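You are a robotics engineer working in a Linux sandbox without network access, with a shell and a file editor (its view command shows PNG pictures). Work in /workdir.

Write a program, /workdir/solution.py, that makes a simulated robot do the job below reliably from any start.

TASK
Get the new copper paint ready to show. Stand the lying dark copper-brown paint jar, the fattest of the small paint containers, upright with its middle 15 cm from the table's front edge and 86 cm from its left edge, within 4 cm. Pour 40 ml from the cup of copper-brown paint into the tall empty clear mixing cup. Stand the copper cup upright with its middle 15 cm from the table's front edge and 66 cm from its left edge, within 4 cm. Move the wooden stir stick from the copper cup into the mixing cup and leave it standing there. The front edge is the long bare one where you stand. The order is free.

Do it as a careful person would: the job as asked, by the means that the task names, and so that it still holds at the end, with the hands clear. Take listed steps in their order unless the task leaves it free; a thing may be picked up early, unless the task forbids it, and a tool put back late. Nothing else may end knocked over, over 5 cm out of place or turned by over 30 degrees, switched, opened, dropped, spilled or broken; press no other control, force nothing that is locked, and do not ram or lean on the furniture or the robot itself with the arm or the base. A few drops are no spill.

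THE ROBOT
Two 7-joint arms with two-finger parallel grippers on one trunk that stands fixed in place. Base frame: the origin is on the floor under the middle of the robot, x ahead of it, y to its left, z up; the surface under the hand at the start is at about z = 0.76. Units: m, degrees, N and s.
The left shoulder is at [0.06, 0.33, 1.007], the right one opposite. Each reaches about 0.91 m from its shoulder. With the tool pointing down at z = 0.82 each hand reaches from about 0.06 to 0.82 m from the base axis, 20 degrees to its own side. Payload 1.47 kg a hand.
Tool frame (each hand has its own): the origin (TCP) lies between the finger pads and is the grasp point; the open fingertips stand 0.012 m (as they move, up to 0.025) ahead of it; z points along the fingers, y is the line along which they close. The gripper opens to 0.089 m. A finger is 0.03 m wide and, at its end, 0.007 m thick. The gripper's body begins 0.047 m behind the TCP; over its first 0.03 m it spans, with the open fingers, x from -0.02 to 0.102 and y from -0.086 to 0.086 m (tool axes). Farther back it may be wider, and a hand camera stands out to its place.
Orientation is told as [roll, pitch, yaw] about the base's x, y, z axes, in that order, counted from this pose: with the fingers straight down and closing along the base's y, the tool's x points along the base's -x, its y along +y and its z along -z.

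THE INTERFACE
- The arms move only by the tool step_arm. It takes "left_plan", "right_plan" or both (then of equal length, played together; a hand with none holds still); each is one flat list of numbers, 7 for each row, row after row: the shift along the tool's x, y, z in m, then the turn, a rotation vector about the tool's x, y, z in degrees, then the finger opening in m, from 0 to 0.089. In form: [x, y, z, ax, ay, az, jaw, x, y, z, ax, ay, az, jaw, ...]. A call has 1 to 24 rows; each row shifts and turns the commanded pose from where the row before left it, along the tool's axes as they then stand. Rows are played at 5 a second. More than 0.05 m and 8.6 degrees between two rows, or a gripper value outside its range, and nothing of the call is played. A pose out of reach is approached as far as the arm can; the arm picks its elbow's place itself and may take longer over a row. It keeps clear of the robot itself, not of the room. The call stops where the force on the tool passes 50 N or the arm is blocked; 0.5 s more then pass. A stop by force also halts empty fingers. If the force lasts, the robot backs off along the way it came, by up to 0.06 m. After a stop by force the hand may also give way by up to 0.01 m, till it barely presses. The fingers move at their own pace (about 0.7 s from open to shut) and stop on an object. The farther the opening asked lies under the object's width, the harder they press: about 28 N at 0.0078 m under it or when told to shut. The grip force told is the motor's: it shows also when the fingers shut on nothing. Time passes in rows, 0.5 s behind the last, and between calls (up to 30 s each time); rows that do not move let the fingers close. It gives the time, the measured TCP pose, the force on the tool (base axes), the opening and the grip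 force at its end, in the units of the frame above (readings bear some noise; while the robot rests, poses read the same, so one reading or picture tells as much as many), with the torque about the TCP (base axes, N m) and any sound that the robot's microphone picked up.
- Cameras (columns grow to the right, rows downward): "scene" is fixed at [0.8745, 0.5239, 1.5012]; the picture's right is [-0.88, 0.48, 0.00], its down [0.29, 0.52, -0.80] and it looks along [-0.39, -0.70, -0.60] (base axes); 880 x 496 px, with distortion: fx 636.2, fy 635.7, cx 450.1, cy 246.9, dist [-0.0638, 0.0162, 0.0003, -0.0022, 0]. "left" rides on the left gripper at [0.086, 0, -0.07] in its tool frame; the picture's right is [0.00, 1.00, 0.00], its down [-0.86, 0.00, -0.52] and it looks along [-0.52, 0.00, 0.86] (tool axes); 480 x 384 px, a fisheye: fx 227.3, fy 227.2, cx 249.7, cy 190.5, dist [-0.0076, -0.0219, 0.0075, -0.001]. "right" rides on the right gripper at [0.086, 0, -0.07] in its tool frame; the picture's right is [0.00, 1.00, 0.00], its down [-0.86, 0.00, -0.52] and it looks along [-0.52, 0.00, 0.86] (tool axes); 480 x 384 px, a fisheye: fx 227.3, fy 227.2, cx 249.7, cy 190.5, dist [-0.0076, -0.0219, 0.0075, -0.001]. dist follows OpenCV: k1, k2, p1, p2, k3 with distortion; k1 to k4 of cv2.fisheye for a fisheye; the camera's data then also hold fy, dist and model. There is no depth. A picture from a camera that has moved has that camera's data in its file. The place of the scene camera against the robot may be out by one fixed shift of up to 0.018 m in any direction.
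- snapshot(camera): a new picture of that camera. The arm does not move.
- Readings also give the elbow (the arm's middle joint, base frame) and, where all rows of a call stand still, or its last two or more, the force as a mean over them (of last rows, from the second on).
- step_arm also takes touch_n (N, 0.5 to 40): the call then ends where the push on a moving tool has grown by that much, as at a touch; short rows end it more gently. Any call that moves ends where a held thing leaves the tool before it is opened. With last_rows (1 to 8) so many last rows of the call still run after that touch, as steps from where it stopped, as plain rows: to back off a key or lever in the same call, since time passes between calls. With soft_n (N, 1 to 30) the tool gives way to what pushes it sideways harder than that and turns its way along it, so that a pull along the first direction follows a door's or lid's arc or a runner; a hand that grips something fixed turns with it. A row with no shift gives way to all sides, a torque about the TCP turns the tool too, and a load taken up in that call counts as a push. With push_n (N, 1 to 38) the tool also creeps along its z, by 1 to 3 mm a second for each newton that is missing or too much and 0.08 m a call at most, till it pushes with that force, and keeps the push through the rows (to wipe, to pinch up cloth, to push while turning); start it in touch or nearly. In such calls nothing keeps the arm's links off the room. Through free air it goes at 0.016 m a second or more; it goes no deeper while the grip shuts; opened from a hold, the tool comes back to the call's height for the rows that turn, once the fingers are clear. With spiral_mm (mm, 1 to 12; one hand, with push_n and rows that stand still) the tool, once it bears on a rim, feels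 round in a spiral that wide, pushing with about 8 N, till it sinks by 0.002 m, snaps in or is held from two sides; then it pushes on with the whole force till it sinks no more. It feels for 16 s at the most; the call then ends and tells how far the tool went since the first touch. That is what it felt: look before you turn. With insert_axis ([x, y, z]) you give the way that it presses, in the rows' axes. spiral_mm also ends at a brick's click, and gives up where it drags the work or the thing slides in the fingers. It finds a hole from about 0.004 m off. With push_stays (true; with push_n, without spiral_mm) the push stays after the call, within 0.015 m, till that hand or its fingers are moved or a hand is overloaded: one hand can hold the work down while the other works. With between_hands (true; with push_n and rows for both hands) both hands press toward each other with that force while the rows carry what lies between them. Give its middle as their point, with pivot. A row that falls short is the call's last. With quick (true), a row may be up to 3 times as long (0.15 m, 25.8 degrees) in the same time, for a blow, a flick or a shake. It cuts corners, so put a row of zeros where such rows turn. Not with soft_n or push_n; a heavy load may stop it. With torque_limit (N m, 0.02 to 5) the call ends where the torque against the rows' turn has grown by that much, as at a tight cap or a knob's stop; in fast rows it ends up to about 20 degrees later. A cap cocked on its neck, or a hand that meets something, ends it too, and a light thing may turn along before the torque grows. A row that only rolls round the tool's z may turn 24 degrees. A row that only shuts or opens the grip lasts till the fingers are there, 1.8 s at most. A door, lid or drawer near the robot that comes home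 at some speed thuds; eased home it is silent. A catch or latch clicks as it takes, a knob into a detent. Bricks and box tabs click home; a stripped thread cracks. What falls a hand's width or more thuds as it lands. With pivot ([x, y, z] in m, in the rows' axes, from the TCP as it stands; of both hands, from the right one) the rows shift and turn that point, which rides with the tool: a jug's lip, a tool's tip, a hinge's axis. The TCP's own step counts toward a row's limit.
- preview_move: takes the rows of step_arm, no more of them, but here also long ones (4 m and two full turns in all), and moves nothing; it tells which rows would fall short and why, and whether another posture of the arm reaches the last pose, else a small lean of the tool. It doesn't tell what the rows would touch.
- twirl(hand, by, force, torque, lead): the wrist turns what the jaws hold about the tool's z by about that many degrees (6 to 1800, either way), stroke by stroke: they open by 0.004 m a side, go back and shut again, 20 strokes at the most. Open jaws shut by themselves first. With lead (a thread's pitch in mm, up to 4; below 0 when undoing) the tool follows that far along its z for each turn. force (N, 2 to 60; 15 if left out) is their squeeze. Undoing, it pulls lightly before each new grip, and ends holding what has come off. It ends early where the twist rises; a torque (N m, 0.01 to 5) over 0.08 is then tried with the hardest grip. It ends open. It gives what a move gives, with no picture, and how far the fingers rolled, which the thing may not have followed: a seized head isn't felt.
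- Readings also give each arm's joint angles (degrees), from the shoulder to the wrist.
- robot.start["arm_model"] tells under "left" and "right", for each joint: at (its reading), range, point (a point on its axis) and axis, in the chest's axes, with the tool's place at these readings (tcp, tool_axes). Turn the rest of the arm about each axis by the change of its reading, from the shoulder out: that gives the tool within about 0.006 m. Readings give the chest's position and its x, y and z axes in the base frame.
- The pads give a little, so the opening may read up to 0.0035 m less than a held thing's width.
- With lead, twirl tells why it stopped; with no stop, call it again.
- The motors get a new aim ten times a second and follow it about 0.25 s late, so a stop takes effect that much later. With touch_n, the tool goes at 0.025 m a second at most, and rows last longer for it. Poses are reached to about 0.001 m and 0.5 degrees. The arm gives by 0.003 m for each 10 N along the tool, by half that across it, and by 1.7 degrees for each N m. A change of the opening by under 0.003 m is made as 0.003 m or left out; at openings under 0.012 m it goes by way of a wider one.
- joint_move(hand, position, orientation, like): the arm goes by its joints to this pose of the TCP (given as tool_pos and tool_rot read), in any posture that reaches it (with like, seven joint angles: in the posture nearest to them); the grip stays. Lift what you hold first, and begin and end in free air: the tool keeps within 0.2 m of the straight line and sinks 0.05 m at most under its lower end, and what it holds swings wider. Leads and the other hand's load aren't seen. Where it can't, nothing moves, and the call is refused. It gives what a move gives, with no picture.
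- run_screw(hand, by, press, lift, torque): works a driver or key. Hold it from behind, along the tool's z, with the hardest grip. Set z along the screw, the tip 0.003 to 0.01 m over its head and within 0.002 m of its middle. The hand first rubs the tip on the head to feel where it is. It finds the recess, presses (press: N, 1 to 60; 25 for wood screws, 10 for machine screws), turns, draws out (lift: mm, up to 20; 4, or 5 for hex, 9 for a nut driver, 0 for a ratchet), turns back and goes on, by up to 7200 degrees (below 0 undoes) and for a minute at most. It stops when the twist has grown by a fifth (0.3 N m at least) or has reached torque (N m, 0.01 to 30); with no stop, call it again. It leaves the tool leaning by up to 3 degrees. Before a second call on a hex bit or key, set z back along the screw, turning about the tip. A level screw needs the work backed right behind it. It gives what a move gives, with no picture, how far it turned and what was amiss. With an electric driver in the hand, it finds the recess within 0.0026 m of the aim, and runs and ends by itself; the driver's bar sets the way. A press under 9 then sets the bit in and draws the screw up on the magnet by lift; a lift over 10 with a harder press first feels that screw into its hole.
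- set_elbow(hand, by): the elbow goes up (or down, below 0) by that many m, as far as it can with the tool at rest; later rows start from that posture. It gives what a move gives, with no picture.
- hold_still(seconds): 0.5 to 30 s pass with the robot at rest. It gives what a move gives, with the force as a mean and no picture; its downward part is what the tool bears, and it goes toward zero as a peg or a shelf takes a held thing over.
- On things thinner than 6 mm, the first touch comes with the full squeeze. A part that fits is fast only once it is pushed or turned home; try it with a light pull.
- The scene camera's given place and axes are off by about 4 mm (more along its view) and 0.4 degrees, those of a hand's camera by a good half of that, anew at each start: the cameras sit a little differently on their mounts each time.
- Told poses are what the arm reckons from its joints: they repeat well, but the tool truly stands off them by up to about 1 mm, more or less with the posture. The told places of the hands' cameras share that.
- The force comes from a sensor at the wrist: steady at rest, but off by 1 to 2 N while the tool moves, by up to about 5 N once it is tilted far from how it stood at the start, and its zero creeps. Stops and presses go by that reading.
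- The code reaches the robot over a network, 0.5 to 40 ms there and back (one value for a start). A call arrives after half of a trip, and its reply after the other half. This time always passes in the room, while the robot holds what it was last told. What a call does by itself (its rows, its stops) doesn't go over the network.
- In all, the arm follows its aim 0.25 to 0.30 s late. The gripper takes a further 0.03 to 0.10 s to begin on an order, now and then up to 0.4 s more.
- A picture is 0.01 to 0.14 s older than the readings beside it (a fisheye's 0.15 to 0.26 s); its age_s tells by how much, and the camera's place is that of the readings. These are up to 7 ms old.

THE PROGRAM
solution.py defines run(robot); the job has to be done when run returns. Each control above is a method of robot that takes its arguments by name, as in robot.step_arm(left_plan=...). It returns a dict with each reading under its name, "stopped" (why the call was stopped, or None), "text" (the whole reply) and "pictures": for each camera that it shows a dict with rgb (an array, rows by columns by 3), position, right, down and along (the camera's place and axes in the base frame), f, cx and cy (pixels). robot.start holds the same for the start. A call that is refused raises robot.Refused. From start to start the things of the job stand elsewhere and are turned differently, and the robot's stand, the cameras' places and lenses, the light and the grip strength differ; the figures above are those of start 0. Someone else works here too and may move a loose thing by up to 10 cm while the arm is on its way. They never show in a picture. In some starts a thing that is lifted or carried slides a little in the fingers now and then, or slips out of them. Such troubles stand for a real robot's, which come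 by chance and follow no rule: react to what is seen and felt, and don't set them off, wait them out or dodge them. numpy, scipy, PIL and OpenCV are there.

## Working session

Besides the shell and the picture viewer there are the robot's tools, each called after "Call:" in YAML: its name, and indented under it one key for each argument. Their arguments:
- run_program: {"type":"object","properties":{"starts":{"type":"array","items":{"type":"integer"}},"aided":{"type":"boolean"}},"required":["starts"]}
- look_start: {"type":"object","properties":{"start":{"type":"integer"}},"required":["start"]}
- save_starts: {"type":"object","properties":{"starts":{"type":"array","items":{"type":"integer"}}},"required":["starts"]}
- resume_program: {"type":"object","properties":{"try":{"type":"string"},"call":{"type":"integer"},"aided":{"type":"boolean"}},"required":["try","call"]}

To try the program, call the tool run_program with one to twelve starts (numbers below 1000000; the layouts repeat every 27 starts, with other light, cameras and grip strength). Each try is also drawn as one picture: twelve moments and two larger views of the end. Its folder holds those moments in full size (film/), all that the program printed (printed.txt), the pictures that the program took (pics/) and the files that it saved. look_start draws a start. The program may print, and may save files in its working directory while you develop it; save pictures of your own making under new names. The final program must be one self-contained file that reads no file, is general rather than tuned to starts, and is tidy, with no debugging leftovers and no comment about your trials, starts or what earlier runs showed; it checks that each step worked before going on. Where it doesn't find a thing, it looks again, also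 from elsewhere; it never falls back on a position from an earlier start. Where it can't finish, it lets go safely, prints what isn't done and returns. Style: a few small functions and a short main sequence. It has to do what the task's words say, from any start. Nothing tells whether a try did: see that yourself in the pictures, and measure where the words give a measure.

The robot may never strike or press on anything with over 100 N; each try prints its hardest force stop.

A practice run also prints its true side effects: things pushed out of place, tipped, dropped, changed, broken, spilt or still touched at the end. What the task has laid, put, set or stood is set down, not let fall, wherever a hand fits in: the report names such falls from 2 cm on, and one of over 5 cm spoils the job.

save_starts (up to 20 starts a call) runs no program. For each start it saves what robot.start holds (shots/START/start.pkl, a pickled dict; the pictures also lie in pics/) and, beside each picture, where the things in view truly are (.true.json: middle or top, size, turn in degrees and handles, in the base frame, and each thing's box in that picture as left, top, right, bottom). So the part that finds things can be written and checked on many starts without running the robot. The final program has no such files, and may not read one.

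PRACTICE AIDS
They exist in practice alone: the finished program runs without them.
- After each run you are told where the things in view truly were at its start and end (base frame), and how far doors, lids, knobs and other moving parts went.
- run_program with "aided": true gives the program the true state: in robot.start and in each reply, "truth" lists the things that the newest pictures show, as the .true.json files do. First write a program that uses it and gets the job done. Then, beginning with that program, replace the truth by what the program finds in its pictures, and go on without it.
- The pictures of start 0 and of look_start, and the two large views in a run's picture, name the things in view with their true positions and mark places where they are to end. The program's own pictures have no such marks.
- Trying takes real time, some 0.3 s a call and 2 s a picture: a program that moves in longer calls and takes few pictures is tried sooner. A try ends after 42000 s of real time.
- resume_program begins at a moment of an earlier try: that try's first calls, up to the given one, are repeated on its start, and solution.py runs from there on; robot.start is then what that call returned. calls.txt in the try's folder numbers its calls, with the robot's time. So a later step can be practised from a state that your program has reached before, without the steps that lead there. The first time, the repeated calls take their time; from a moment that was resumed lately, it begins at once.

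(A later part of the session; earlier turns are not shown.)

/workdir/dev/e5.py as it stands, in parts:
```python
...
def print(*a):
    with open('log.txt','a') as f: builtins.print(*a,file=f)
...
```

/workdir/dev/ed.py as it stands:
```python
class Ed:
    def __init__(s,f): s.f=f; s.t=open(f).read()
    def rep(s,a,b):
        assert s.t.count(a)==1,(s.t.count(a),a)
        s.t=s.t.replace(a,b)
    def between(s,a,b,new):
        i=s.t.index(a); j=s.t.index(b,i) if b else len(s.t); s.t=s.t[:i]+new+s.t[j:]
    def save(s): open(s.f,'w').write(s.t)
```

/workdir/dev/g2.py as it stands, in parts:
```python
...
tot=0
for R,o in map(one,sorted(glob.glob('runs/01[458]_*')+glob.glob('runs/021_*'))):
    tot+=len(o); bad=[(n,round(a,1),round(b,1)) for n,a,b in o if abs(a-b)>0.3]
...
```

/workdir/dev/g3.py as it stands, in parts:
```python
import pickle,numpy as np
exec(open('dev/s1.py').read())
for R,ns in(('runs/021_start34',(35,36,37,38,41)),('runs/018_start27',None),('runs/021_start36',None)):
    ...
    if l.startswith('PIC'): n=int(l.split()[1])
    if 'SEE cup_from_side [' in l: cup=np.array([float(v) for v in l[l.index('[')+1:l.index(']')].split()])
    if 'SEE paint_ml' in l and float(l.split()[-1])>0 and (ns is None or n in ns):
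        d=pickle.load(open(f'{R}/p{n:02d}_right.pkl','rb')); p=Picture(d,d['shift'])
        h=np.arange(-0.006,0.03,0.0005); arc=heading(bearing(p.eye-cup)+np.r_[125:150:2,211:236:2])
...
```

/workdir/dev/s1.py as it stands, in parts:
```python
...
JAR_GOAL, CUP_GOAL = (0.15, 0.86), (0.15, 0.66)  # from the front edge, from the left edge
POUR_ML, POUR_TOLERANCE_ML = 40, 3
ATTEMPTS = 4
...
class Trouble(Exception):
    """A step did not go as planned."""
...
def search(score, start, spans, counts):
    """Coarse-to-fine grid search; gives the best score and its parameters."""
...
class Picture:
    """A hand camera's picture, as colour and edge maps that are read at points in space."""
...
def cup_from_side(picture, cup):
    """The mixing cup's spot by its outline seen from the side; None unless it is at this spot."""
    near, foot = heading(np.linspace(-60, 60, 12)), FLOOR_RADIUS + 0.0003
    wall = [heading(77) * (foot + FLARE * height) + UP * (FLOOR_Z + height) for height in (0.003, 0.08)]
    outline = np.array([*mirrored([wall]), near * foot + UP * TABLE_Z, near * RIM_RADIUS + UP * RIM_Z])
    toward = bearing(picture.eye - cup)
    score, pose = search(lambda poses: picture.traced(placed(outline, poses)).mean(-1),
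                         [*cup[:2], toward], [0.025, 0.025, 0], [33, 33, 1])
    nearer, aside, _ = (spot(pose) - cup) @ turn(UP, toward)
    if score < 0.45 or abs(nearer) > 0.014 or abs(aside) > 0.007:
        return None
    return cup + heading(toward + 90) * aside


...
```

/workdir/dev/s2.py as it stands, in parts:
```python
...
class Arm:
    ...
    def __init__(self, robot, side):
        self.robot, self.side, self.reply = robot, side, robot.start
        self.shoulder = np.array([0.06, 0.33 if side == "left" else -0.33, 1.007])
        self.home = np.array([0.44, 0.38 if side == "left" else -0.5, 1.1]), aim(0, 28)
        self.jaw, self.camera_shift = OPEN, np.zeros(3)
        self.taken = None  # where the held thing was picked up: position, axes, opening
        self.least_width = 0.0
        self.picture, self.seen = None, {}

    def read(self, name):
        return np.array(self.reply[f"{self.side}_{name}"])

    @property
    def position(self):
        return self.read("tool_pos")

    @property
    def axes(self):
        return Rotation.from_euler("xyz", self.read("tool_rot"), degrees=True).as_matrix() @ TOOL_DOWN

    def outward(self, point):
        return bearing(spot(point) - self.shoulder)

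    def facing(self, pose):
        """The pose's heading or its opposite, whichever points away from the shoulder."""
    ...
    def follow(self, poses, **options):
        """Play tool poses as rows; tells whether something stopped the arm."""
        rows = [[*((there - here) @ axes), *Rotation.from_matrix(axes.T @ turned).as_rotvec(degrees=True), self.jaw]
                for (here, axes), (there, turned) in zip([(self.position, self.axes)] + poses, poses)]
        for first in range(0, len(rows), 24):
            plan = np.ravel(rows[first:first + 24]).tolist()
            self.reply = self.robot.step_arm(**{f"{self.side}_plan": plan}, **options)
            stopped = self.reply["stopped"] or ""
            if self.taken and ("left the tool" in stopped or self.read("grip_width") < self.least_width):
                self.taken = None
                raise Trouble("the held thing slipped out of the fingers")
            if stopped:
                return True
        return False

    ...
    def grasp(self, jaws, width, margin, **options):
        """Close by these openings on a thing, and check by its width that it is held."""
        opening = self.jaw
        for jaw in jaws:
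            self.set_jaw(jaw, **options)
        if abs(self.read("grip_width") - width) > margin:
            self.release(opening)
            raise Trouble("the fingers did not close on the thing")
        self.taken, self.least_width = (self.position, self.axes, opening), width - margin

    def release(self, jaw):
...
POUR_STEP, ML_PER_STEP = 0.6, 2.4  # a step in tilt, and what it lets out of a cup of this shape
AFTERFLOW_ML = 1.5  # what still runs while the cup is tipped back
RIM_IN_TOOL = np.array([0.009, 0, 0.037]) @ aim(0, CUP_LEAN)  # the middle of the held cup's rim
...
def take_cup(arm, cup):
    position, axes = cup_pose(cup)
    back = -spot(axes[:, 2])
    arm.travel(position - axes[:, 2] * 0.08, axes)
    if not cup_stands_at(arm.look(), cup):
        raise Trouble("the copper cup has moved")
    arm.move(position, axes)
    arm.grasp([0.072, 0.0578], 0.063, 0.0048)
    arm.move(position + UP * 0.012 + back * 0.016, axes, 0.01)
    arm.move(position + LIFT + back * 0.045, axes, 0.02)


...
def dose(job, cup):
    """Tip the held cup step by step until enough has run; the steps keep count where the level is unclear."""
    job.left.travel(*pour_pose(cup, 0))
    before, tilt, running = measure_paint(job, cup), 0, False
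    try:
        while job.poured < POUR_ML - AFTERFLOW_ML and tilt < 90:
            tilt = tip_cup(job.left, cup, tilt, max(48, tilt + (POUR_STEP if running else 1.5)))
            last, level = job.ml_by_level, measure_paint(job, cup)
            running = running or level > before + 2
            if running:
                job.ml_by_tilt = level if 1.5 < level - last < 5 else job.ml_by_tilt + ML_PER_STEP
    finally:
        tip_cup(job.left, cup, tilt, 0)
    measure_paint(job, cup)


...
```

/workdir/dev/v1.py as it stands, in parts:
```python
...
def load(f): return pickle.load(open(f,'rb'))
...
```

```bash
cd /workdir && grep 'set_jaw<grasp' runs/029_start28/log.txt | sed 's/  */ /g' | sed -E 's/\[.*\] w/w/' | head -4; awk '$2>68 && $2<82' runs/029_start28/calls.txt | tr '\n' ';'; grep -h 'right follow<set_jaw<grasp' runs/018_start{2,7,10,22,31,33}/log.txt | sed -E 's/.*\] w/w/' | tr '\n' ' '; cat > solution.py <<'E'
def run(robot):
    print(robot.start['left_grip_width'],robot.start['left_finger_force'])
    for j in (0.0545,0.051,0.04):
        r=robot.step_arm(left_plan=([0]*6+[j])*10); print(j,r['left_grip_width'],r['left_finger_force'],r.get('sound'))
    robot.step_arm(left_plan=([0]*6+[.089])*4)
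E
```

```text
t=37.0 left follow<set_jaw<grasp w 0.0017 23.5 
t=76.0 left follow<set_jaw<grasp w 0.0717 0.0 
t=77.5 left follow<set_jaw<grasp w 0.0612 11.9 
t=191.6 right follow<set_jaw<grasp w 0.0507 27.5 
51 70.2 s step_arm;52 71.4 s step_arm;53 72.4 s hold_still;54 72.4 s snapshot;55 74.4 s step_arm;56 76.0 s step_arm;57 77.5 s step_arm;58 78.6 s step_arm;59 80.9 s step_arm;w 0.072 0.0   w 0.0588 9.8   w 0.0719 0.2   w 0.0601 9.6   w 0.072 0.1   w 0.0581 9.1   w 0.072 0.0   w 0.058 6.6   w 0.0719 0.1   w 0.0605 9.8   w 0.072 0.1   w 0.0593 9.8   
```

```bash
cd /workdir && cat solution.py
```

```text
def run(robot):
    print(robot.start['left_grip_width'],robot.start['left_finger_force'])
    for j in (0.0545,0.051,0.04):
        r=robot.step_arm(left_plan=([0]*6+[j])*10); print(j,r['left_grip_width'],r['left_finger_force'],r.get('sound'))
    robot.step_arm(left_plan=([0]*6+[.089])*4)
```

Call:
resume_program:
  try: "029_start28"
  call: 57

```text
start 28: the program ran to its end; ended at 87 s after 4 calls; force stops 0; side effects: cup copper broken; picture: runs/030_start28/film.png
truly, at the start (base frame, m): copper paint jar middle [0.792, -0.192, 0.787], turned -88.0 degrees; bare table front top [0.317, -0.2, 0.76], turned -90.0 degrees; copper paint cup middle [0.669, 0.055, 0.806], turned -90.0 degrees; empty mixing cup middle [0.51, -0.058, 0.806], turned 54.0 degrees; copper stir stick middle [0.666, 0.074, 0.831], turned -169.0 degrees; cup pour top [0.51, -0.058, 0.766], turned 54.0 degrees; berry stir stick middle [0.673, -0.219, 0.831], turned -171.0 degrees; gold stir stick middle [0.681, -0.311, 0.831], turned -173.0 degrees; berry paint cup middle [0.676, -0.239, 0.806], turned -90.0 degrees; violet stir stick middle [0.683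, -0.126, 0.831], turned 161.0 degrees; violet paint cup middle [0.676, -0.144, 0.806], turned -90.0 degrees; gold paint cup middle [0.683, -0.33, 0.806], turned -90.0 degrees; white stir stick middle [0.673, -0.447, 0.825], turned -103.0 degrees
truly, at the end (base frame, m): copper paint jar middle [0.792, -0.192, 0.787], turned -88.0 degrees; bare table front top [0.317, -0.2, 0.76], turned -90.0 degrees; copper paint cup middle [0.671, 0.056, 0.806], turned -90.0 degrees; empty mixing cup middle [0.51, -0.058, 0.806], turned 54.0 degrees; copper stir stick middle [0.499, -0.077, 0.833], turned 150.0 degrees; cup pour top [0.51, -0.058, 0.766], turned 54.0 degrees; teal stir stick middle [0.672, -0.027, 0.83], turned 178.0 degrees; teal paint cup middle [0.671, -0.046, 0.806], turned -90.0 degrees; teal paint bottle middle [0.804, -0.04, 0.778], turned -88.0 degrees; violet paint cup middle [0.676, -0.144, 0.806], turned -90.0 degrees; violet stir stick middle [0.683, -0.126, 0.831], turned 161.0 degrees; berry stir stick middle [0.673, -0.219, 0.831], turned -171.0 degrees; berry paint cup middle [0.676, -0.239, 0.806], turned -90.0 degrees; teal bottle cap middle [0.847, -0.038, 0.778], turned -88.0 degrees; teal bottle lid middle [0.857, -0.038, 0.778], turned to 0.0 degrees (shut 0.0, open 150.0); violet paint bottle middle [0.792, -0.143, 0.778], turned -86.0 degrees
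truly, parts that move: kitchen scale tare button slides from 0 (shut) to 2 (open) mm: -0 at the start, -0 to -0 on the way, -0 at the end; teal bottle lid turns from 0 (shut) to 150 (open) degrees: 0 at the start, 0 to 0 on the way, 0 at the end
0.0612 12.5
0.0545 0.0595 14.6 None
0.051 0.0571 15.7 None
0.04 0.053 22.0 None
```

```bash
cd /workdir; sed -i 's/(0.0545,0.051,0.04)/(0.0545,0.051)/' solution.py
```

```text
(no output)
```

Call:
resume_program:
  try: "029_start28"
  call: 57

```text
start 28: the program ran to its end; ended at 85 s after 3 calls; force stops 0; side effects: none; picture: runs/031_start28/film.png
truly, at the start (base frame, m): copper paint jar middle [0.792, -0.192, 0.787], turned -88.0 degrees; bare table front top [0.317, -0.2, 0.76], turned -90.0 degrees; copper paint cup middle [0.669, 0.055, 0.806], turned -90.0 degrees; empty mixing cup middle [0.51, -0.058, 0.806], turned 54.0 degrees; copper stir stick middle [0.666, 0.074, 0.831], turned -169.0 degrees; cup pour top [0.51, -0.058, 0.766], turned 54.0 degrees; berry stir stick middle [0.673, -0.219, 0.831], turned -171.0 degrees; gold stir stick middle [0.681, -0.311, 0.831], turned -173.0 degrees; berry paint cup middle [0.676, -0.239, 0.806], turned -90.0 degrees; violet stir stick middle [0.683, -0.126, 0.831], turned 161.0 degrees; violet paint cup middle [0.676, -0.144, 0.806], turned -90.0 degrees; gold paint cup middle [0.683, -0.33, 0.806], turned -90.0 degrees; white stir stick middle [0.673, -0.447, 0.825], turned -103.0 degrees
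truly, at the end (base frame, m): copper paint jar middle [0.792, -0.192, 0.787], turned -88.0 degrees; bare table front top [0.317, -0.2, 0.76], turned -90.0 degrees; copper paint cup middle [0.671, 0.056, 0.806], turned -90.0 degrees; empty mixing cup middle [0.51, -0.058, 0.806], turned 54.0 degrees; copper stir stick middle [0.499, -0.077, 0.833], turned 150.0 degrees; cup pour top [0.51, -0.058, 0.766], turned 54.0 degrees; teal stir stick middle [0.672, -0.027, 0.83], turned 178.0 degrees; teal paint cup middle [0.671, -0.046, 0.806], turned -90.0 degrees; teal paint bottle middle [0.804, -0.04, 0.778], turned -88.0 degrees; violet paint cup middle [0.676, -0.144, 0.806], turned -90.0 degrees; violet stir stick middle [0.683, -0.126, 0.831], turned 161.0 degrees; berry stir stick middle [0.673, -0.219, 0.831], turned -171.0 degrees; teal bottle cap middle [0.847, -0.038, 0.778], turned -88.0 degrees; berry paint cup middle [0.676, -0.239, 0.806], turned -90.0 degrees; teal bottle lid middle [0.857, -0.038, 0.778], turned to 0.0 degrees (shut 0.0, open 150.0); violet paint bottle middle [0.792, -0.143, 0.778], turned -86.0 degrees
truly, parts that move: teal bottle lid turns from 0 (shut) to 150 (open) degrees: 0 at the start, 0 to 0 on the way, 0 at the end
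0.0612 12.5
0.0545 0.0595 14.6 None
0.051 0.0571 15.7 None
```

```bash
cd /workdir && python - <<'E'
import sys; sys.path.insert(0,'dev')
from ed import Ed
e=Ed('dev/s2.py')
e.rep('''        self.least_width = 0.0
''','''        self.width = self.least_width = 0.0  # of the held thing
''')
e.rep('''    def outward(self, point):''','''    @property
    def holding(self):
        return self.read("grip_width") > self.least_width and self.read("finger_force") > 0.8

    def outward(self, point):''')
e.rep('''("left the tool" in stopped or self.read("grip_width") < self.least_width):''','''("left the tool" in stopped or not self.holding):''')
e.rep('''        if abs(self.read("grip_width") - width) > margin:
''','''        self.width, self.least_width = self.read("grip_width"), width - margin
        if not self.holding or self.width > width + margin:
''')
e.rep('''        self.taken, self.least_width = (self.position, self.axes, opening), width - margin
''','''        self.taken = self.position, self.axes, opening
''')
e.rep('''arm.grasp([0.072, 0.0578], 0.063, 0.0048)''','''arm.grasp([0.072, 0.0578], 0.062, 0.006)  # lightly: the cup is thin''')
e.rep('''AFTERFLOW_ML = 1.5  # what still runs while the cup is tipped back''','''AFTERFLOW_ML = 3  # half a step, and what still runs while the cup is tipped back''')
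e.rep('''and tilt < 90:
''','''and tilt < 90:
            if job.left.read("grip_width") > job.left.width + 0.0012:
                raise Trouble("the copper cup has slid down in the fingers")
''')
e.save()
e=Ed('dev/s1.py'); e.rep('POUR_TOLERANCE_ML = 40, 3','POUR_TOLERANCE_ML = 40, 4'); e.save()
E
python - <<'E'
import glob,re
g=[];mf={}
for R in sorted(glob.glob('runs/0*')):
    try: L=open(R+'/log.txt').read().splitlines()
    except: continue
    w0=None;mx=-9
    for l in L:
        m=re.search(r' left (\S+) .* w ([\d.]+) ([\d.]+)',l)
        if not m: continue
        w=float(m[2])*1e3
        if 'grasp' in m[1] and 55<w<68: w0=w
        if w0 and ('tip_cup' in m[1] or 'dose' in m[1]): mx=max(mx,w-w0)
    if mx>-9: g.append((round(mx,1),R[5:]))
print(len(g),sorted(g)[-8:])
E
cat dev/s1.py dev/s2.py dev/dbg.py > solution.py
```

```text
60 [(0.0, '021_start36'), (0.0, '029_start28'), (0.0, '029_start29'), (0.0, '029_start35'), (0.3, '014_start100'), (0.3, '021_start31'), (0.6, '012_start11'), (0.7, '018_start35')]
```

```bash
cd /workdir && cat dev/s1.py dev/s2.py dev/dbg.py > solution.py && python -c "import ast;ast.parse(open('solution.py').read())" && grep -c 'holding\|AFTERFLOW_ML = 3\|has slid down' solution.py
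```

```text
5
```

Call:
run_program:
  starts: [112,113,114,115,116,117,118,119,120,121,122,123]

```text
start 112: the program ran to its end; ended at 262 s after 199 calls; force stops 0; side effects: none; picture: runs/032_start112/film.png
truly, at the start (base frame, m): copper paint jar middle [0.792, -0.192, 0.787], turned -88.0 degrees; bare table front top [0.317, -0.2, 0.76], turned -90.0 degrees; copper paint cup middle [0.669, 0.055, 0.806], turned -90.0 degrees; empty mixing cup middle [0.529, -0.039, 0.806], turned 104.0 degrees; copper stir stick middle [0.666, 0.074, 0.831], turned -169.0 degrees; cup pour top [0.529, -0.039, 0.766], turned 104.0 degrees; small riser cup middle [0.57, 0.35, 0.788], turned -90.0 degrees; blank canvas middle [0.655, 0.435, 0.819], turned -90.0 degrees; teal stir stick middle [0.673, -0.026, 0.831], turned 176.0 degrees
truly, at the end (base frame, m): copper paint jar middle [0.338, -0.154, 0.809], turned 14.0 degrees; bare table front top [0.317, -0.2, 0.76], turned -90.0 degrees; copper paint cup middle [0.338, 0.046, 0.804], turned -131.0 degrees; empty mixing cup middle [0.529, -0.039, 0.806], turned 104.0 degrees; copper stir stick middle [0.519, -0.055, 0.83], turned 147.0 degrees; cup pour top [0.529, -0.039, 0.766], turned 104.0 degrees; small riser cup middle [0.57, 0.35, 0.788], turned -90.0 degrees; blank canvas middle [0.655, 0.435, 0.819], turned -90.0 degrees; white stir stick middle [0.673, -0.447, 0.825], turned -103.0 degrees; small riser cup middle [0.57, 0.52, 0.788], turned -90.0 degrees; measuring jug middle [0.697, -0.465, 0.822], turned 133.0 degrees; drip tray middle [0.655, 0.435, 0.773], turned -90.0 degrees; kitchen scale middle [0.575, -0.7, 0.771], turned -90.0 degrees; gold stir stick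 middle [0.681, -0.311, 0.831], turned -173.0 degrees; kitchen scale tare button middle [0.489, -0.755, 0.781], slid to -0.0 (shut 0.0, open 0.002); gold paint cup middle [0.683, -0.33, 0.806], turned -90.0 degrees
truly, parts that move: kitchen scale tare button slides from 0 (shut) to 2 (open) mm: -0 at the start, -0 to -0 on the way, -0 at the end; teal bottle lid turns from 0 (shut) to 150 (open) degrees: 0 at the start, 0 to 0 on the way, 0 at the end; berry bottle lid turns from 0 (shut) to 150 (open) degrees: 0 at the start, 0 to 0 on the way, 0 at the end; violet bottle lid turns from 0 (shut) to 150 (open) degrees: 0 at the start, 0 to 0 on the way, 0 at the end
Paint in the mixing cup: 41 ml by its level, 39 ml by the tilt.
All done.

start 113: the program ran to its end; ended at 253 s after 190 calls; force stops 0; side effects: none; picture: runs/032_start113/film.png
truly, at the start (base frame, m): copper paint jar middle [0.792, -0.242, 0.787], turned -88.0 degrees; bare table front top [0.317, -0.25, 0.76], turned -90.0 degrees; copper paint cup middle [0.669, 0.005, 0.806], turned -90.0 degrees; empty mixing cup middle [0.546, -0.097, 0.806], turned -130.0 degrees; copper stir stick middle [0.666, 0.025, 0.831], turned -169.0 degrees; cup pour top [0.546, -0.097, 0.766], turned -130.0 degrees
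truly, at the end (base frame, m): copper paint jar middle [0.34, -0.2, 0.809], turned 13.0 degrees; copper paint cup middle [0.341, -0.002, 0.804], turned -131.0 degrees; empty mixing cup middle [0.546, -0.097, 0.806], turned -131.0 degrees; copper stir stick middle [0.537, -0.113, 0.83], turned 148.0 degrees; cup pour top [0.546, -0.097, 0.766], turned -131.0 degrees; small riser cup middle [0.57, 0.3, 0.788], turned -90.0 degrees; small riser cup middle [0.57, 0.47, 0.788], turned -90.0 degrees; blank canvas middle [0.655, 0.385, 0.819], turned -90.0 degrees; white stir stick middle [0.674, -0.497, 0.825], turned -103.0 degrees; measuring jug middle [0.697, -0.515, 0.822], turned 133.0 degrees; gold stir stick middle [0.681, -0.361, 0.831], turned -173.0 degrees; drip tray middle [0.655, 0.385, 0.773], turned -90.0 degrees; copper jar cap middle [0.34, -0.2, 0.854], turned 13.0 degrees; gold paint cup middle [0.684, -0.38, 0.806], turned -90.0 degrees; berry stir stick middle [0.673, -0.27, 0.83], turned -171.0 degrees; kitchen scale middle [0.575, -0.75, 0.771], turned -90.0 degrees
truly, parts that move: kitchen scale tare button slides from 0 (shut) to 2 (open) mm: -0 at the start, -0 to -0 on the way, -0 at the end; teal bottle lid turns from 0 (shut) to 150 (open) degrees: 0 at the start, 0 to 0 on the way, 0 at the end; berry bottle lid turns from 0 (shut) to 150 (open) degrees: 0 at the start, 0 to 0 on the way, 0 at the end; violet bottle lid turns from 0 (shut) to 150 (open) degrees: 0 at the start, 0 to 0 on the way, 0 at the end
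Paint in the mixing cup: 41 ml by its level, 38 ml by the tilt.
All done.

start 114: the program ran to its end; ended at 243 s after 183 calls; force stops 0; side effects: none; picture: runs/032_start114/film.png
truly, at the start (base frame, m): copper paint jar middle [0.792, -0.192, 0.787], turned -88.0 degrees; bare table front top [0.317, -0.2, 0.76], turned -90.0 degrees; copper paint cup middle [0.669, 0.055, 0.806], turned -90.0 degrees; empty mixing cup middle [0.539, -0.034, 0.806], turned 128.0 degrees; copper stir stick middle [0.666, 0.075, 0.831], turned -169.0 degrees; cup pour top [0.539, -0.034, 0.766], turned 128.0 degrees; berry stir stick middle [0.673, -0.219, 0.831], turned -171.0 degrees; violet stir stick middle [0.683, -0.125, 0.831], turned 161.0 degrees; teal stir stick middle [0.673, -0.026, 0.831], turned 176.0 degrees; violet paint cup middle [0.676, -0.144, 0.806], turned -90.0 degrees; teal paint cup middle [0.671, -0.046, 0.806], turned -90.0 degrees; berry paint cup middle [0.676, -0.238, 0.806], turned -90.0 degrees; gold stir stick middle [0.681, -0.311, 0.831], turned -173.0 degrees
truly, at the end (base frame, m): copper paint jar middle [0.338, -0.151, 0.809], turned 18.0 degrees; bare table front top [0.317, -0.2, 0.76], turned -90.0 degrees; copper paint cup middle [0.338, 0.045, 0.804], turned -130.0 degrees; empty mixing cup middle [0.539, -0.034, 0.806], turned 128.0 degrees; copper stir stick middle [0.531, -0.051, 0.831], turned 148.0 degrees; cup pour top [0.539, -0.034, 0.766], turned 128.0 degrees; small riser cup middle [0.57, 0.35, 0.788], turned -90.0 degrees; blank canvas middle [0.655, 0.435, 0.819], turned -90.0 degrees; white stir stick middle [0.674, -0.447, 0.825], turned -103.0 degrees; small riser cup middle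 [0.57, 0.52, 0.788], turned -90.0 degrees; measuring jug middle [0.697, -0.465, 0.822], turned 133.0 degrees; drip tray middle [0.655, 0.435, 0.773], turned -90.0 degrees; kitchen scale middle [0.575, -0.7, 0.771], turned -90.0 degrees; gold stir stick middle [0.681, -0.311, 0.831], turned -173.0 degrees; kitchen scale tare button middle [0.489, -0.755, 0.781], slid to -0.0 (shut 0.0, open 0.002); gold paint cup middle [0.684, -0.33, 0.806], turned -90.0 degrees
truly, parts that move: kitchen scale tare button slides from 0 (shut) to 2 (open) mm: -0 at the start, -0 to -0 on the way, -0 at the end; teal bottle lid turns from 0 (shut) to 150 (open) degrees: 0 at the start, 0 to 0 on the way, 0 at the end; berry bottle lid turns from 0 (shut) to 150 (open) degrees: 0 at the start, 0 to 0 on the way, 0 at the end; violet bottle lid turns from 0 (shut) to 150 (open) degrees: 0 at the start, 0 to 0 on the way, 0 at the end
Paint in the mixing cup: 41 ml by its level, 39 ml by the tilt.
All done.

start 115: the program ran to its end; ended at 248 s after 183 calls; force stops 0; side effects: none; picture: runs/032_start115/film.png
truly, at the start (base frame, m): copper paint jar middle [0.842, -0.142, 0.787], turned -88.0 degrees; bare table front top [0.367, -0.15, 0.76], turned -90.0 degrees; copper paint cup middle [0.719, 0.105, 0.806], turned -90.0 degrees; empty mixing cup middle [0.579, 0.019, 0.806], turned 90.0 degrees; copper stir stick middle [0.716, 0.124, 0.831], turned -169.0 degrees; cup pour top [0.579, 0.019, 0.766], turned 90.0 degrees; kitchen scale tare button middle [0.539, -0.705, 0.781], slid to -0.0 (shut 0.0, open 0.002); kitchen scale middle [0.625, -0.65, 0.771], turned -90.0 degrees; spinner switch middle [0.508, -0.91, 0.784], turned to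 -12.0 degrees (shut -12.0, open 12.0); spinner plate middle [0.665, -0.91, 0.819], turned to -0.0 degrees (shut 0.0, open 360.0); paint spinner middle [0.665, -0.91, 0.815], turned -90.0 degrees; small riser cup middle [0.62, 0.4, 0.788], turned -90.0 degrees; white stir stick middle [0.723, -0.398, 0.825], turned -103.0 degrees
truly, at the end (base frame, m): copper paint jar middle [0.389, -0.098, 0.809], turned 15.0 degrees; bare table front top [0.367, -0.15, 0.76], turned -90.0 degrees; copper paint cup middle [0.39, 0.097, 0.804], turned -129.0 degrees; empty mixing cup middle [0.579, 0.019, 0.806], turned 90.0 degrees; copper stir stick middle [0.569, 0.003, 0.83], turned 147.0 degrees; cup pour top [0.579, 0.019, 0.766], turned 90.0 degrees; small riser cup middle [0.62, 0.4, 0.788], turned -90.0 degrees; kitchen scale tare button middle [0.539, -0.705, 0.781], slid to -0.0 (shut 0.0, open 0.002); blank canvas middle [0.705, 0.485, 0.819], turned -90.0 degrees; small riser cup middle [0.62, 0.57, 0.788], turned -90.0 degrees; kitchen scale middle [0.625, -0.65, 0.771], turned -90.0 degrees; white stir stick middle [0.723, -0.398, 0.825], turned -103.0 degrees; measuring jug middle [0.747, -0.415, 0.822], turned 133.0 degrees; drip tray middle [0.705, 0.485, 0.773], turned -90.0 degrees
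truly, parts that move: kitchen scale tare button slides from 0 (shut) to 2 (open) mm: -0 at the start, -0 to -0 on the way, -0 at the end; spinner switch turns from -12 (shut) to 12 (open) degrees: -12 at the start, -12 to -12 on the way, -12 at the end; spinner plate turns from 0 (shut) to 360 (open) degrees: -0 at the start, -0 to -0 on the way, -0 at the end; teal bottle lid turns from 0 (shut) to 150 (open) degrees: 0 at the start, 0 to 0 on the way, 0 at the end; berry bottle lid turns from 0 (shut) to 150 (open) degrees: 0 at the start, 0 to 0 on the way, 0 at the end; violet bottle lid turns from 0 (shut) to 150 (open) degrees: 0 at the start, 0 to 0 on the way, 0 at the end
Paint in the mixing cup: 40 ml by its level, 39 ml by the tilt.
All done.

start 116: the program ran to its end; ended at 243 s after 187 calls; force stops 0; side effects: none; picture: runs/032_start116/film.png
truly, at the start (base frame, m): copper paint jar middle [0.792, -0.192, 0.787], turned -88.0 degrees; bare table front top [0.317, -0.2, 0.76], turned -90.0 degrees; copper paint cup middle [0.669, 0.055, 0.806], turned -90.0 degrees; empty mixing cup middle [0.507, -0.047, 0.806], turned 86.0 degrees; copper stir stick middle [0.666, 0.074, 0.831], turned -169.0 degrees; cup pour top [0.507, -0.047, 0.766], turned 86.0 degrees; berry stir stick middle [0.673, -0.219, 0.831], turned -171.0 degrees
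truly, at the end (base frame, m): copper paint jar middle [0.338, -0.152, 0.809], turned 15.0 degrees; bare table front top [0.317, -0.2, 0.76], turned -90.0 degrees; copper paint cup middle [0.337, 0.044, 0.804], turned -129.0 degrees; empty mixing cup middle [0.507, -0.047, 0.806], turned 86.0 degrees; copper stir stick middle [0.498, -0.063, 0.831], turned 148.0 degrees; cup pour top [0.507, -0.047, 0.766], turned 86.0 degrees; small riser cup middle [0.57, 0.35, 0.788], turned -90.0 degrees; blank canvas middle [0.655, 0.435, 0.819], turned -90.0 degrees; white stir stick middle [0.673, -0.447, 0.825], turned -103.0 degrees; small riser cup middle [0.57, 0.52, 0.788], turned -90.0 degrees; measuring jug middle [0.697, -0.465, 0.822], turned 133.0 degrees; drip tray middle [0.655, 0.435, 0.773], turned -90.0 degrees; kitchen scale middle [0.575, -0.7, 0.771], turned -90.0 degrees; gold stir stick middle [0.681, -0.311, 0.831], turned -173.0 degrees; kitchen scale tare button middle [0.489, -0.755, 0.781], slid to -0.0 (shut 0.0, open 0.002); gold paint cup middle [0.683, -0.33, 0.806], turned -90.0 degrees
truly, parts that move: kitchen scale tare button slides from 0 (shut) to 2 (open) mm: -0 at the start, -0 to -0 on the way, -0 at the end; teal bottle lid turns from 0 (shut) to 150 (open) degrees: 0 at the start, 0 to 0 on the way, 0 at the end; berry bottle lid turns from 0 (shut) to 150 (open) degrees: 0 at the start, 0 to 0 on the way, 0 at the end; violet bottle lid turns from 0 (shut) to 150 (open) degrees: 0 at the start, 0 to 0 on the way, 0 at the end
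Paint in the mixing cup: 42 ml by its level, 39 ml by the tilt.
All done.

start 117: the program ran to its end; ended at 247 s after 180 calls; force stops 0; side effects: none; picture: runs/032_start117/film.png
truly, at the start (base frame, m): copper paint jar middle [0.792, -0.192, 0.787], turned -88.0 degrees; bare table front top [0.317, -0.2, 0.76], turned -90.0 degrees; copper paint cup middle [0.669, 0.055, 0.806], turned -90.0 degrees; empty mixing cup middle [0.546, -0.06, 0.806], turned -23.0 degrees; copper stir stick middle [0.666, 0.074, 0.831], turned -169.0 degrees; cup pour top [0.546, -0.06, 0.766], turned -23.0 degrees
truly, at the end (base frame, m): copper paint jar middle [0.338, -0.152, 0.809], turned 14.0 degrees; bare table front top [0.317, -0.2, 0.76], turned -90.0 degrees; copper paint cup middle [0.339, 0.045, 0.804], turned -130.0 degrees; empty mixing cup middle [0.546, -0.06, 0.806], turned -23.0 degrees; copper stir stick middle [0.538, -0.077, 0.831], turned 150.0 degrees; cup pour top [0.546, -0.06, 0.766], turned -23.0 degrees; small riser cup middle [0.57, 0.35, 0.788], turned -90.0 degrees; blank canvas middle [0.655, 0.435, 0.819], turned -90.0 degrees; small riser cup middle [0.57, 0.52, 0.788], turned -90.0 degrees; white stir stick middle [0.673, -0.447, 0.825], turned -103.0 degrees; measuring jug middle [0.697, -0.465, 0.822], turned 133.0 degrees; drip tray middle [0.655, 0.435, 0.773], turned -90.0 degrees; gold stir stick middle [0.681, -0.311, 0.831], turned -173.0 degrees; kitchen scale middle [0.575, -0.7, 0.771], turned -90.0 degrees; kitchen scale tare button middle [0.489, -0.755, 0.781], slid to -0.0 (shut 0.0, open 0.002); gold paint cup middle [0.683, -0.33, 0.806], turned -90.0 degrees
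truly, parts that move: kitchen scale tare button slides from 0 (shut) to 2 (open) mm: -0 at the start, -0 to -0 on the way, -0 at the end; teal bottle lid turns from 0 (shut) to 150 (open) degrees: 0 at the start, 0 to 0 on the way, 0 at the end; berry bottle lid turns from 0 (shut) to 150 (open) degrees: 0 at the start, 0 to 0 on the way, 0 at the end; violet bottle lid turns from 0 (shut) to 150 (open) degrees: 0 at the start, 0 to 0 on the way, 0 at the end
Paint in the mixing cup: 41 ml by its level, 38 ml by the tilt.
All done.

start 118: the program ran to its end; ended at 249 s after 186 calls; force stops 0; side effects: none; picture: runs/032_start118/film.png
truly, at the start (base frame, m): copper paint jar middle [0.792, -0.242, 0.787], turned -88.0 degrees; bare table front top [0.317, -0.25, 0.76], turned -90.0 degrees; copper paint cup middle [0.669, 0.005, 0.806], turned -90.0 degrees; empty mixing cup middle [0.535, -0.119, 0.806], turned 21.0 degrees; copper stir stick middle [0.666, 0.025, 0.831], turned -169.0 degrees; cup pour top [0.535, -0.119, 0.766], turned 21.0 degrees
truly, at the end (base frame, m): copper paint jar middle [0.34, -0.202, 0.809], turned 15.0 degrees; copper paint cup middle [0.34, -0.006, 0.804], turned -130.0 degrees; empty mixing cup middle [0.535, -0.119, 0.806], turned 21.0 degrees; copper stir stick middle [0.525, -0.135, 0.83], turned 146.0 degrees; cup pour top [0.535, -0.119, 0.766], turned 21.0 degrees; small riser cup middle [0.57, 0.3, 0.788], turned -90.0 degrees; small riser cup middle [0.57, 0.47, 0.788], turned -90.0 degrees; blank canvas middle [0.655, 0.385, 0.819], turned -90.0 degrees; white stir stick middle [0.674, -0.497, 0.825], turned -103.0 degrees; measuring jug middle [0.697, -0.515, 0.822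], turned 133.0 degrees; gold stir stick middle [0.681, -0.361, 0.831], turned -173.0 degrees; copper jar cap middle [0.34, -0.202, 0.854], turned 15.0 degrees; drip tray middle [0.655, 0.385, 0.773], turned -90.0 degrees; gold paint cup middle [0.684, -0.38, 0.806], turned -90.0 degrees; berry stir stick middle [0.673, -0.27, 0.83], turned -171.0 degrees; berry paint cup middle [0.676, -0.288, 0.806], turned -90.0 degrees
truly, parts that move: kitchen scale tare button slides from 0 (shut) to 2 (open) mm: -0 at the start, -0 to -0 on the way, -0 at the end; teal bottle lid turns from 0 (shut) to 150 (open) degrees: 0 at the start, 0 to 0 on the way, 0 at the end; berry bottle lid turns from 0 (shut) to 150 (open) degrees: 0 at the start, 0 to 0 on the way, 0 at the end; violet bottle lid turns from 0 (shut) to 150 (open) degrees: 0 at the start, 0 to 0 on the way, 0 at the end
Paint in the mixing cup: 40 ml by its level, 38 ml by the tilt.
All done.

start 119: the program ran to its end; ended at 265 s after 196 calls; force stops 0; side effects: none; picture: runs/032_start119/film.png
truly, at the start (base frame, m): copper paint jar middle [0.792, -0.192, 0.787], turned -88.0 degrees; bare table front top [0.317, -0.2, 0.76], turned -90.0 degrees; copper paint cup middle [0.669, 0.055, 0.806], turned -90.0 degrees; empty mixing cup middle [0.523, -0.057, 0.806], turned -130.0 degrees; copper stir stick middle [0.666, 0.074, 0.831], turned -169.0 degrees; cup pour top [0.523, -0.057, 0.766], turned -130.0 degrees; kitchen scale tare button middle [0.489, -0.755, 0.781], slid to -0.0 (shut 0.0, open 0.002); small riser cup middle [0.57, 0.35, 0.788], turned -90.0 degrees; kitchen scale middle [0.575, -0.7, 0.771], turned -90.0 degrees
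truly, at the end (base frame, m): copper paint jar middle [0.341, -0.149, 0.809], turned 14.0 degrees; bare table front top [0.317, -0.2, 0.76], turned -90.0 degrees; copper paint cup middle [0.341, 0.046, 0.804], turned -130.0 degrees; empty mixing cup middle [0.524, -0.056, 0.806], turned -130.0 degrees; copper stir stick middle [0.514, -0.072, 0.83], turned 150.0 degrees; cup pour top [0.524, -0.056, 0.766], turned -130.0 degrees; small riser cup middle [0.57, 0.35, 0.788], turned -90.0 degrees; blank canvas middle [0.655, 0.435, 0.819], turned -90.0 degrees; small riser cup middle [0.57, 0.52, 0.788], turned -90.0 degrees; white stir stick middle [0.673, -0.447, 0.825], turned -103.0 degrees; measuring jug middle [0.697, -0.465, 0.822], turned 133.0 degrees; drip tray middle [0.655, 0.435, 0.773], turned -90.0 degrees; kitchen scale middle [0.575, -0.7, 0.771], turned -90.0 degrees; gold stir stick middle [0.681, -0.311, 0.831], turned -173.0 degrees; kitchen scale tare button middle [0.489, -0.755, 0.781], slid to -0.0 (shut 0.0, open 0.002); gold paint cup middle [0.683, -0.33, 0.806], turned -90.0 degrees
truly, parts that move: kitchen scale tare button slides from 0 (shut) to 2 (open) mm: -0 at the start, -0 to -0 on the way, -0 at the end; teal bottle lid turns from 0 (shut) to 150 (open) degrees: 0 at the start, 0 to 0 on the way, 0 at the end; berry bottle lid turns from 0 (shut) to 150 (open) degrees: 0 at the start, 0 to 0 on the way, 0 at the end; violet bottle lid turns from 0 (shut) to 150 (open) degrees: 0 at the start, 0 to 0 on the way, 0 at the end
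Paint in the mixing cup: 41 ml by its level, 39 ml by the tilt.
All done.

start 120: the program ran to its end; ended at 250 s after 183 calls; force stops 0; side effects: none; picture: runs/032_start120/film.png
truly, at the start (base frame, m): copper paint jar middle [0.792, -0.192, 0.787], turned -88.0 degrees; bare table front top [0.317, -0.2, 0.76], turned -90.0 degrees; copper paint cup middle [0.669, 0.055, 0.806], turned -90.0 degrees; empty mixing cup middle [0.518, -0.066, 0.806], turned 164.0 degrees; copper stir stick middle [0.666, 0.074, 0.831], turned -169.0 degrees; cup pour top [0.518, -0.066, 0.766], turned 164.0 degrees; berry stir stick middle [0.673, -0.219, 0.831], turned -171.0 degrees; teal stir stick middle [0.673, -0.026, 0.831], turned 176.0 degrees; violet stir stick middle [0.683, -0.126, 0.831], turned 161.0 degrees; violet paint cup middle [0.676, -0.144, 0.806], turned -90.0 degrees; small riser cup middle [0.57, 0.35, 0.788], turned -90.0 degrees; berry paint cup middle [0.676, -0.239, 0.806], turned -90.0 degrees; gold stir stick middle [0.681, -0.311, 0.831], turned -173.0 degrees; teal paint cup middle [0.671, -0.046, 0.806], turned -90.0 degrees
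truly, at the end (base frame, m): copper paint jar middle [0.34, -0.155, 0.809], turned 15.0 degrees; bare table front top [0.317, -0.2, 0.76], turned -90.0 degrees; copper paint cup middle [0.339, 0.044, 0.804], turned -131.0 degrees; empty mixing cup middle [0.518, -0.066, 0.806], turned 164.0 degrees; copper stir stick middle [0.508, -0.082, 0.831], turned 147.0 degrees; cup pour top [0.518, -0.066, 0.766], turned 164.0 degrees; small riser cup middle [0.57, 0.35, 0.788], turned -90.0 degrees; blank canvas middle [0.655, 0.435, 0.819], turned -90.0 degrees; small riser cup middle [0.57, 0.52, 0.788], turned -90.0 degrees; white stir stick middle [0.673, -0.447, 0.825], turned -103.0 degrees; measuring jug middle [0.697, -0.465, 0.822], turned 133.0 degrees; drip tray middle [0.655, 0.435, 0.773], turned -90.0 degrees; kitchen scale middle [0.575, -0.7, 0.771], turned -90.0 degrees; gold stir stick middle [0.681, -0.311, 0.831], turned -173.0 degrees; kitchen scale tare button middle [0.489, -0.755, 0.781], slid to -0.0 (shut 0.0, open 0.002); gold paint cup middle [0.683, -0.33, 0.806], turned -90.0 degrees
truly, parts that move: kitchen scale tare button slides from 0 (shut) to 2 (open) mm: -0 at the start, -0 to -0 on the way, -0 at the end; teal bottle lid turns from 0 (shut) to 150 (open) degrees: 0 at the start, 0 to 0 on the way, 0 at the end; berry bottle lid turns from 0 (shut) to 150 (open) degrees: 0 at the start, 0 to 0 on the way, 0 at the end; violet bottle lid turns from 0 (shut) to 150 (open) degrees: 0 at the start, 0 to 0 on the way, 0 at the end
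Paint in the mixing cup: 40 ml by its level, 38 ml by the tilt.
All done.

start 121: the program ran to its end; ended at 241 s after 183 calls; force stops 0; side effects: none; picture: runs/032_start121/film.png
truly, at the start (base frame, m): copper paint jar middle [0.792, -0.192, 0.787], turned -88.0 degrees; bare table front top [0.317, -0.2, 0.76], turned -90.0 degrees; copper paint cup middle [0.669, 0.055, 0.806], turned -90.0 degrees; empty mixing cup middle [0.51, -0.031, 0.806], turned 72.0 degrees; copper stir stick middle [0.666, 0.074, 0.831], turned -169.0 degrees; cup pour top [0.51, -0.031, 0.766], turned 72.0 degrees; berry stir stick middle [0.673, -0.219, 0.831], turned -171.0 degrees; gold stir stick middle [0.681, -0.311, 0.831], turned -173.0 degrees; violet stir stick middle [0.683, -0.126, 0.831], turned 161.0 degrees; berry paint cup middle [0.676, -0.239, 0.806], turned -90.0 degrees; violet paint cup middle [0.676, -0.144, 0.806], turned -90.0 degrees; small riser cup middle [0.57, 0.35, 0.788], turned -90.0 degrees; gold paint cup middle [0.683, -0.33, 0.806], turned -90.0 degrees; teal stir stick middle [0.673, -0.026, 0.831], turned 176.0 degrees; teal paint cup middle [0.671, -0.046, 0.806], turned -90.0 degrees; white stir stick middle [0.673, -0.447, 0.825], turned -103.0 degrees
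truly, at the end (base frame, m): copper paint jar middle [0.341, -0.15, 0.809], turned 16.0 degrees; bare table front top [0.317, -0.2, 0.76], turned -90.0 degrees; copper paint cup middle [0.341, 0.048, 0.804], turned -132.0 degrees; empty mixing cup middle [0.51, -0.031, 0.806], turned 72.0 degrees; copper stir stick middle [0.501, -0.047, 0.83], turned 151.0 degrees; cup pour top [0.51, -0.031, 0.766], turned 72.0 degrees; small riser cup middle [0.57, 0.35, 0.788], turned -90.0 degrees; blank canvas middle [0.655, 0.435, 0.819], turned -90.0 degrees; small riser cup middle [0.57, 0.52, 0.788], turned -90.0 degrees; white stir stick middle [0.673, -0.447, 0.825], turned -103.0 degrees; measuring jug middle [0.697, -0.465, 0.822], turned 133.0 degrees; drip tray middle [0.655, 0.435, 0.773], turned -90.0 degrees; kitchen scale middle [0.575, -0.7, 0.771], turned -90.0 degrees; gold stir stick middle [0.681, -0.311, 0.831], turned -173.0 degrees; kitchen scale tare button middle [0.489, -0.755, 0.781], slid to -0.0 (shut 0.0, open 0.002); gold paint cup middle [0.683, -0.33, 0.806], turned -90.0 degrees
truly, parts that move: kitchen scale tare button slides from 0 (shut) to 2 (open) mm: -0 at the start, -0 to -0 on the way, -0 at the end; teal bottle lid turns from 0 (shut) to 150 (open) degrees: 0 at the start, 0 to 0 on the way, 0 at the end; berry bottle lid turns from 0 (shut) to 150 (open) degrees: 0 at the start, 0 to 0 on the way, 0 at the end; violet bottle lid turns from 0 (shut) to 150 (open) degrees: 0 at the start, 0 to 0 on the way, 0 at the end
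Paint in the mixing cup: 39 ml by its level, 37 ml by the tilt.
All done.

start 122: the program ran to its end; ended at 258 s after 193 calls; force stops 0; side effects: none; picture: runs/032_start122/film.png
truly, at the start (base frame, m): copper paint jar middle [0.792, -0.242, 0.787], turned -88.0 degrees; bare table front top [0.317, -0.25, 0.76], turned -90.0 degrees; copper paint cup middle [0.669, 0.005, 0.806], turned -90.0 degrees; empty mixing cup middle [0.532, -0.098, 0.806], turned -53.0 degrees; copper stir stick middle [0.666, 0.024, 0.831], turned -169.0 degrees; cup pour top [0.532, -0.098, 0.766], turned -53.0 degrees; berry stir stick middle [0.672, -0.269, 0.831], turned -171.0 degrees; violet stir stick middle [0.683, -0.176, 0.831], turned 161.0 degrees; violet paint cup middle [0.676, -0.194, 0.806], turned -90.0 degrees; berry paint cup middle [0.676, -0.289, 0.806], turned -90.0 degrees; gold stir stick middle [0.681, -0.361, 0.831], turned -173.0 degrees; teal stir stick middle [0.673, -0.076, 0.831], turned 176.0 degrees; teal paint cup middle [0.671, -0.096, 0.806], turned -90.0 degrees; gold paint cup middle [0.683, -0.38, 0.806], turned -90.0 degrees
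truly, at the end (base frame, m): copper paint jar middle [0.343, -0.202, 0.809], turned 24.0 degrees; copper paint cup middle [0.342, -0.004, 0.804], turned -131.0 degrees; empty mixing cup middle [0.532, -0.098, 0.806], turned -53.0 degrees; copper stir stick middle [0.524, -0.115, 0.83], turned 149.0 degrees; cup pour top [0.532, -0.098, 0.766], turned -53.0 degrees; small riser cup middle [0.57, 0.3, 0.788], turned -90.0 degrees; small riser cup middle [0.57, 0.47, 0.788], turned -90.0 degrees; blank canvas middle [0.655, 0.385, 0.819], turned -90.0 degrees; white stir stick middle [0.673, -0.497, 0.825], turned -103.0 degrees; measuring jug middle [0.697, -0.515, 0.822], turned 133.0 degrees; gold stir stick middle [0.681, -0.361, 0.831], turned -173.0 degrees; drip tray middle [0.655, 0.385, 0.773], turned -90.0 degrees; copper jar cap middle [0.343, -0.202, 0.854], turned 24.0 degrees; gold paint cup middle [0.683, -0.38, 0.806], turned -90.0 degrees; berry stir stick middle [0.673, -0.27, 0.83], turned -171.0 degrees; kitchen scale middle [0.575, -0.75, 0.771], turned -90.0 degrees
truly, parts that move: kitchen scale tare button slides from 0 (shut) to 2 (open) mm: -0 at the start, -0 to -0 on the way, -0 at the end; teal bottle lid turns from 0 (shut) to 150 (open) degrees: 0 at the start, 0 to 0 on the way, 0 at the end; berry bottle lid turns from 0 (shut) to 150 (open) degrees: 0 at the start, 0 to 0 on the way, 0 at the end; violet bottle lid turns from 0 (shut) to 150 (open) degrees: 0 at the start, 0 to 0 on the way, 0 at the end
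Paint in the mixing cup: 39 ml by its level, 37 ml by the tilt.
All done.

start 123: the program ran to its end; ended at 259 s after 199 calls; force stops 0; side effects: none; picture: runs/032_start123/film.png
truly, at the start (base frame, m): copper paint jar middle [0.792, -0.192, 0.787], turned -88.0 degrees; bare table front top [0.317, -0.2, 0.76], turned -90.0 degrees; copper paint cup middle [0.669, 0.055, 0.806], turned -90.0 degrees; empty mixing cup middle [0.498, -0.033, 0.806], turned 176.0 degrees; copper stir stick middle [0.666, 0.074, 0.831], turned -169.0 degrees; cup pour top [0.498, -0.033, 0.766], turned 176.0 degrees; kitchen scale tare button middle [0.489, -0.755, 0.781], slid to -0.0 (shut 0.0, open 0.002)
truly, at the end (base frame, m): copper paint jar middle [0.341, -0.153, 0.809], turned 15.0 degrees; bare table front top [0.317, -0.2, 0.76], turned -90.0 degrees; copper paint cup middle [0.341, 0.046, 0.804], turned -130.0 degrees; empty mixing cup middle [0.498, -0.033, 0.806], turned 176.0 degrees; copper stir stick middle [0.49, -0.05, 0.83], turned 149.0 degrees; cup pour top [0.498, -0.033, 0.766], turned 176.0 degrees; small riser cup middle [0.57, 0.35, 0.788], turned -90.0 degrees; blank canvas middle [0.655, 0.435, 0.819], turned -90.0 degrees; white stir stick middle [0.673, -0.447, 0.825], turned -103.0 degrees; small riser cup middle [0.57, 0.52, 0.788], turned -90.0 degrees; measuring jug middle [0.697, -0.465, 0.822], turned 133.0 degrees; drip tray middle [0.655, 0.435, 0.773], turned -90.0 degrees; kitchen scale middle [0.575, -0.7, 0.771], turned -90.0 degrees; gold stir stick middle [0.681, -0.311, 0.831], turned -173.0 degrees; kitchen scale tare button middle [0.489, -0.755, 0.781], slid to -0.0 (shut 0.0, open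 0.002); gold paint cup middle [0.683, -0.33, 0.806], turned -90.0 degrees
truly, parts that move: kitchen scale tare button slides from 0 (shut) to 2 (open) mm: -0 at the start, -0 to -0 on the way, -0 at the end; teal bottle lid turns from 0 (shut) to 150 (open) degrees: 0 at the start, 0 to 0 on the way, 0 at the end; berry bottle lid turns from 0 (shut) to 150 (open) degrees: 0 at the start, 0 to 0 on the way, 0 at the end; violet bottle lid turns from 0 (shut) to 150 (open) degrees: 0 at the start, 0 to 0 on the way, 0 at the end
Paint in the mixing cup: 40 ml by its level, 37 ml by the tilt.
All done.
```

```bash
cd /workdir; cat dev/s1.py dev/s2.py > dev/good_032.py; cp dev/good_032.py solution.py; cat > dev/g4.py <<'E'
import glob,pickle,numpy as np
src=open('dev/s1.py').read().replace("    if score < 0.45 or abs(nearer)","    S.append((score,nearer*1e3,aside*1e3))\n    if score < 0.45 or abs(nearer)")
S=[]; exec(src)
for R in sorted(glob.glob('runs/032_*')+glob.glob('runs/029_*')+glob.glob('runs/021_*')):
    k=0; S.clear()
    for l in open(R+'/log.txt'):
        if l.startswith('PIC'): n=int(l.split()[1])
        if 'SEE find_mixing_cup [' in l: cup=np.array([float(v) for v in l[l.index('[')+1:l.index(']')].split()])
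        if 'SEE cup_from_side' in l and k<2:
            k+=1; d=pickle.load(open(f'{R}/p{n:02d}_right.pkl','rb')); cup_from_side(Picture(d,d['shift']),cup)
    print(R[5:],' | '.join('%.2f %5.1f %5.1f'%s for s in S))
E
python - < dev/g4.py
```

```text
021_start27 0.85   0.5   3.5 | 0.72   1.9   3.6
021_start29 0.92  -3.8  -0.8 | 0.81  -3.4   0.0
021_start30 0.11   6.6   1.7 | 0.83  -0.5  -0.3
021_start31 0.85  -1.8   1.6 | 0.73  -2.2   3.3
021_start32 0.87  -3.3   2.2 | 0.64  -1.9   5.0
021_start33 0.81  -2.0  -0.1 | 0.70  -4.1   1.7
021_start34 0.81  -0.7  -2.6 | 0.56  -2.2  -1.8
021_start36 0.11  -0.9   2.8 | 0.82   1.6   1.4
029_start28 0.84  -6.0  -0.3 | 0.63  -2.3   1.3
029_start29 0.90  -2.9   0.3 | 0.75  -2.9   1.4
029_start35 0.82   0.3  -0.5 | 0.79  -0.1   1.5
029_start38 0.85  -2.1   3.8 | 0.68  -3.8   3.5
032_start112 0.79   0.2  -1.6 | 0.72  -1.5  -1.5
032_start113 0.83  -2.9  -2.2 | 0.74  -3.8  -0.6
032_start114 0.81   0.3   1.0 | 0.76  -1.5   1.6
032_start115 0.83  -0.7  -0.5 | 0.75  -1.1   0.4
032_start116 0.81  -2.3  -1.0 | 0.77  -0.2   0.7
032_start117 0.82  -1.4  -0.1 | 0.67  -3.6   1.4
032_start118 0.85  -1.1   3.8 | 0.79  -3.7   3.4
032_start119 0.84   1.5   0.2 | 0.70   4.3   2.2
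032_start120 0.80  -0.4  -1.2 | 0.66  -1.4   1.1
032_start121 0.85   0.2   0.4 | 0.71   0.4   2.4
032_start122 0.81   1.0   0.3 | 0.70  -1.1   2.7
032_start123 0.83  -2.1   0.6 | 0.63  -3.5   0.6
```

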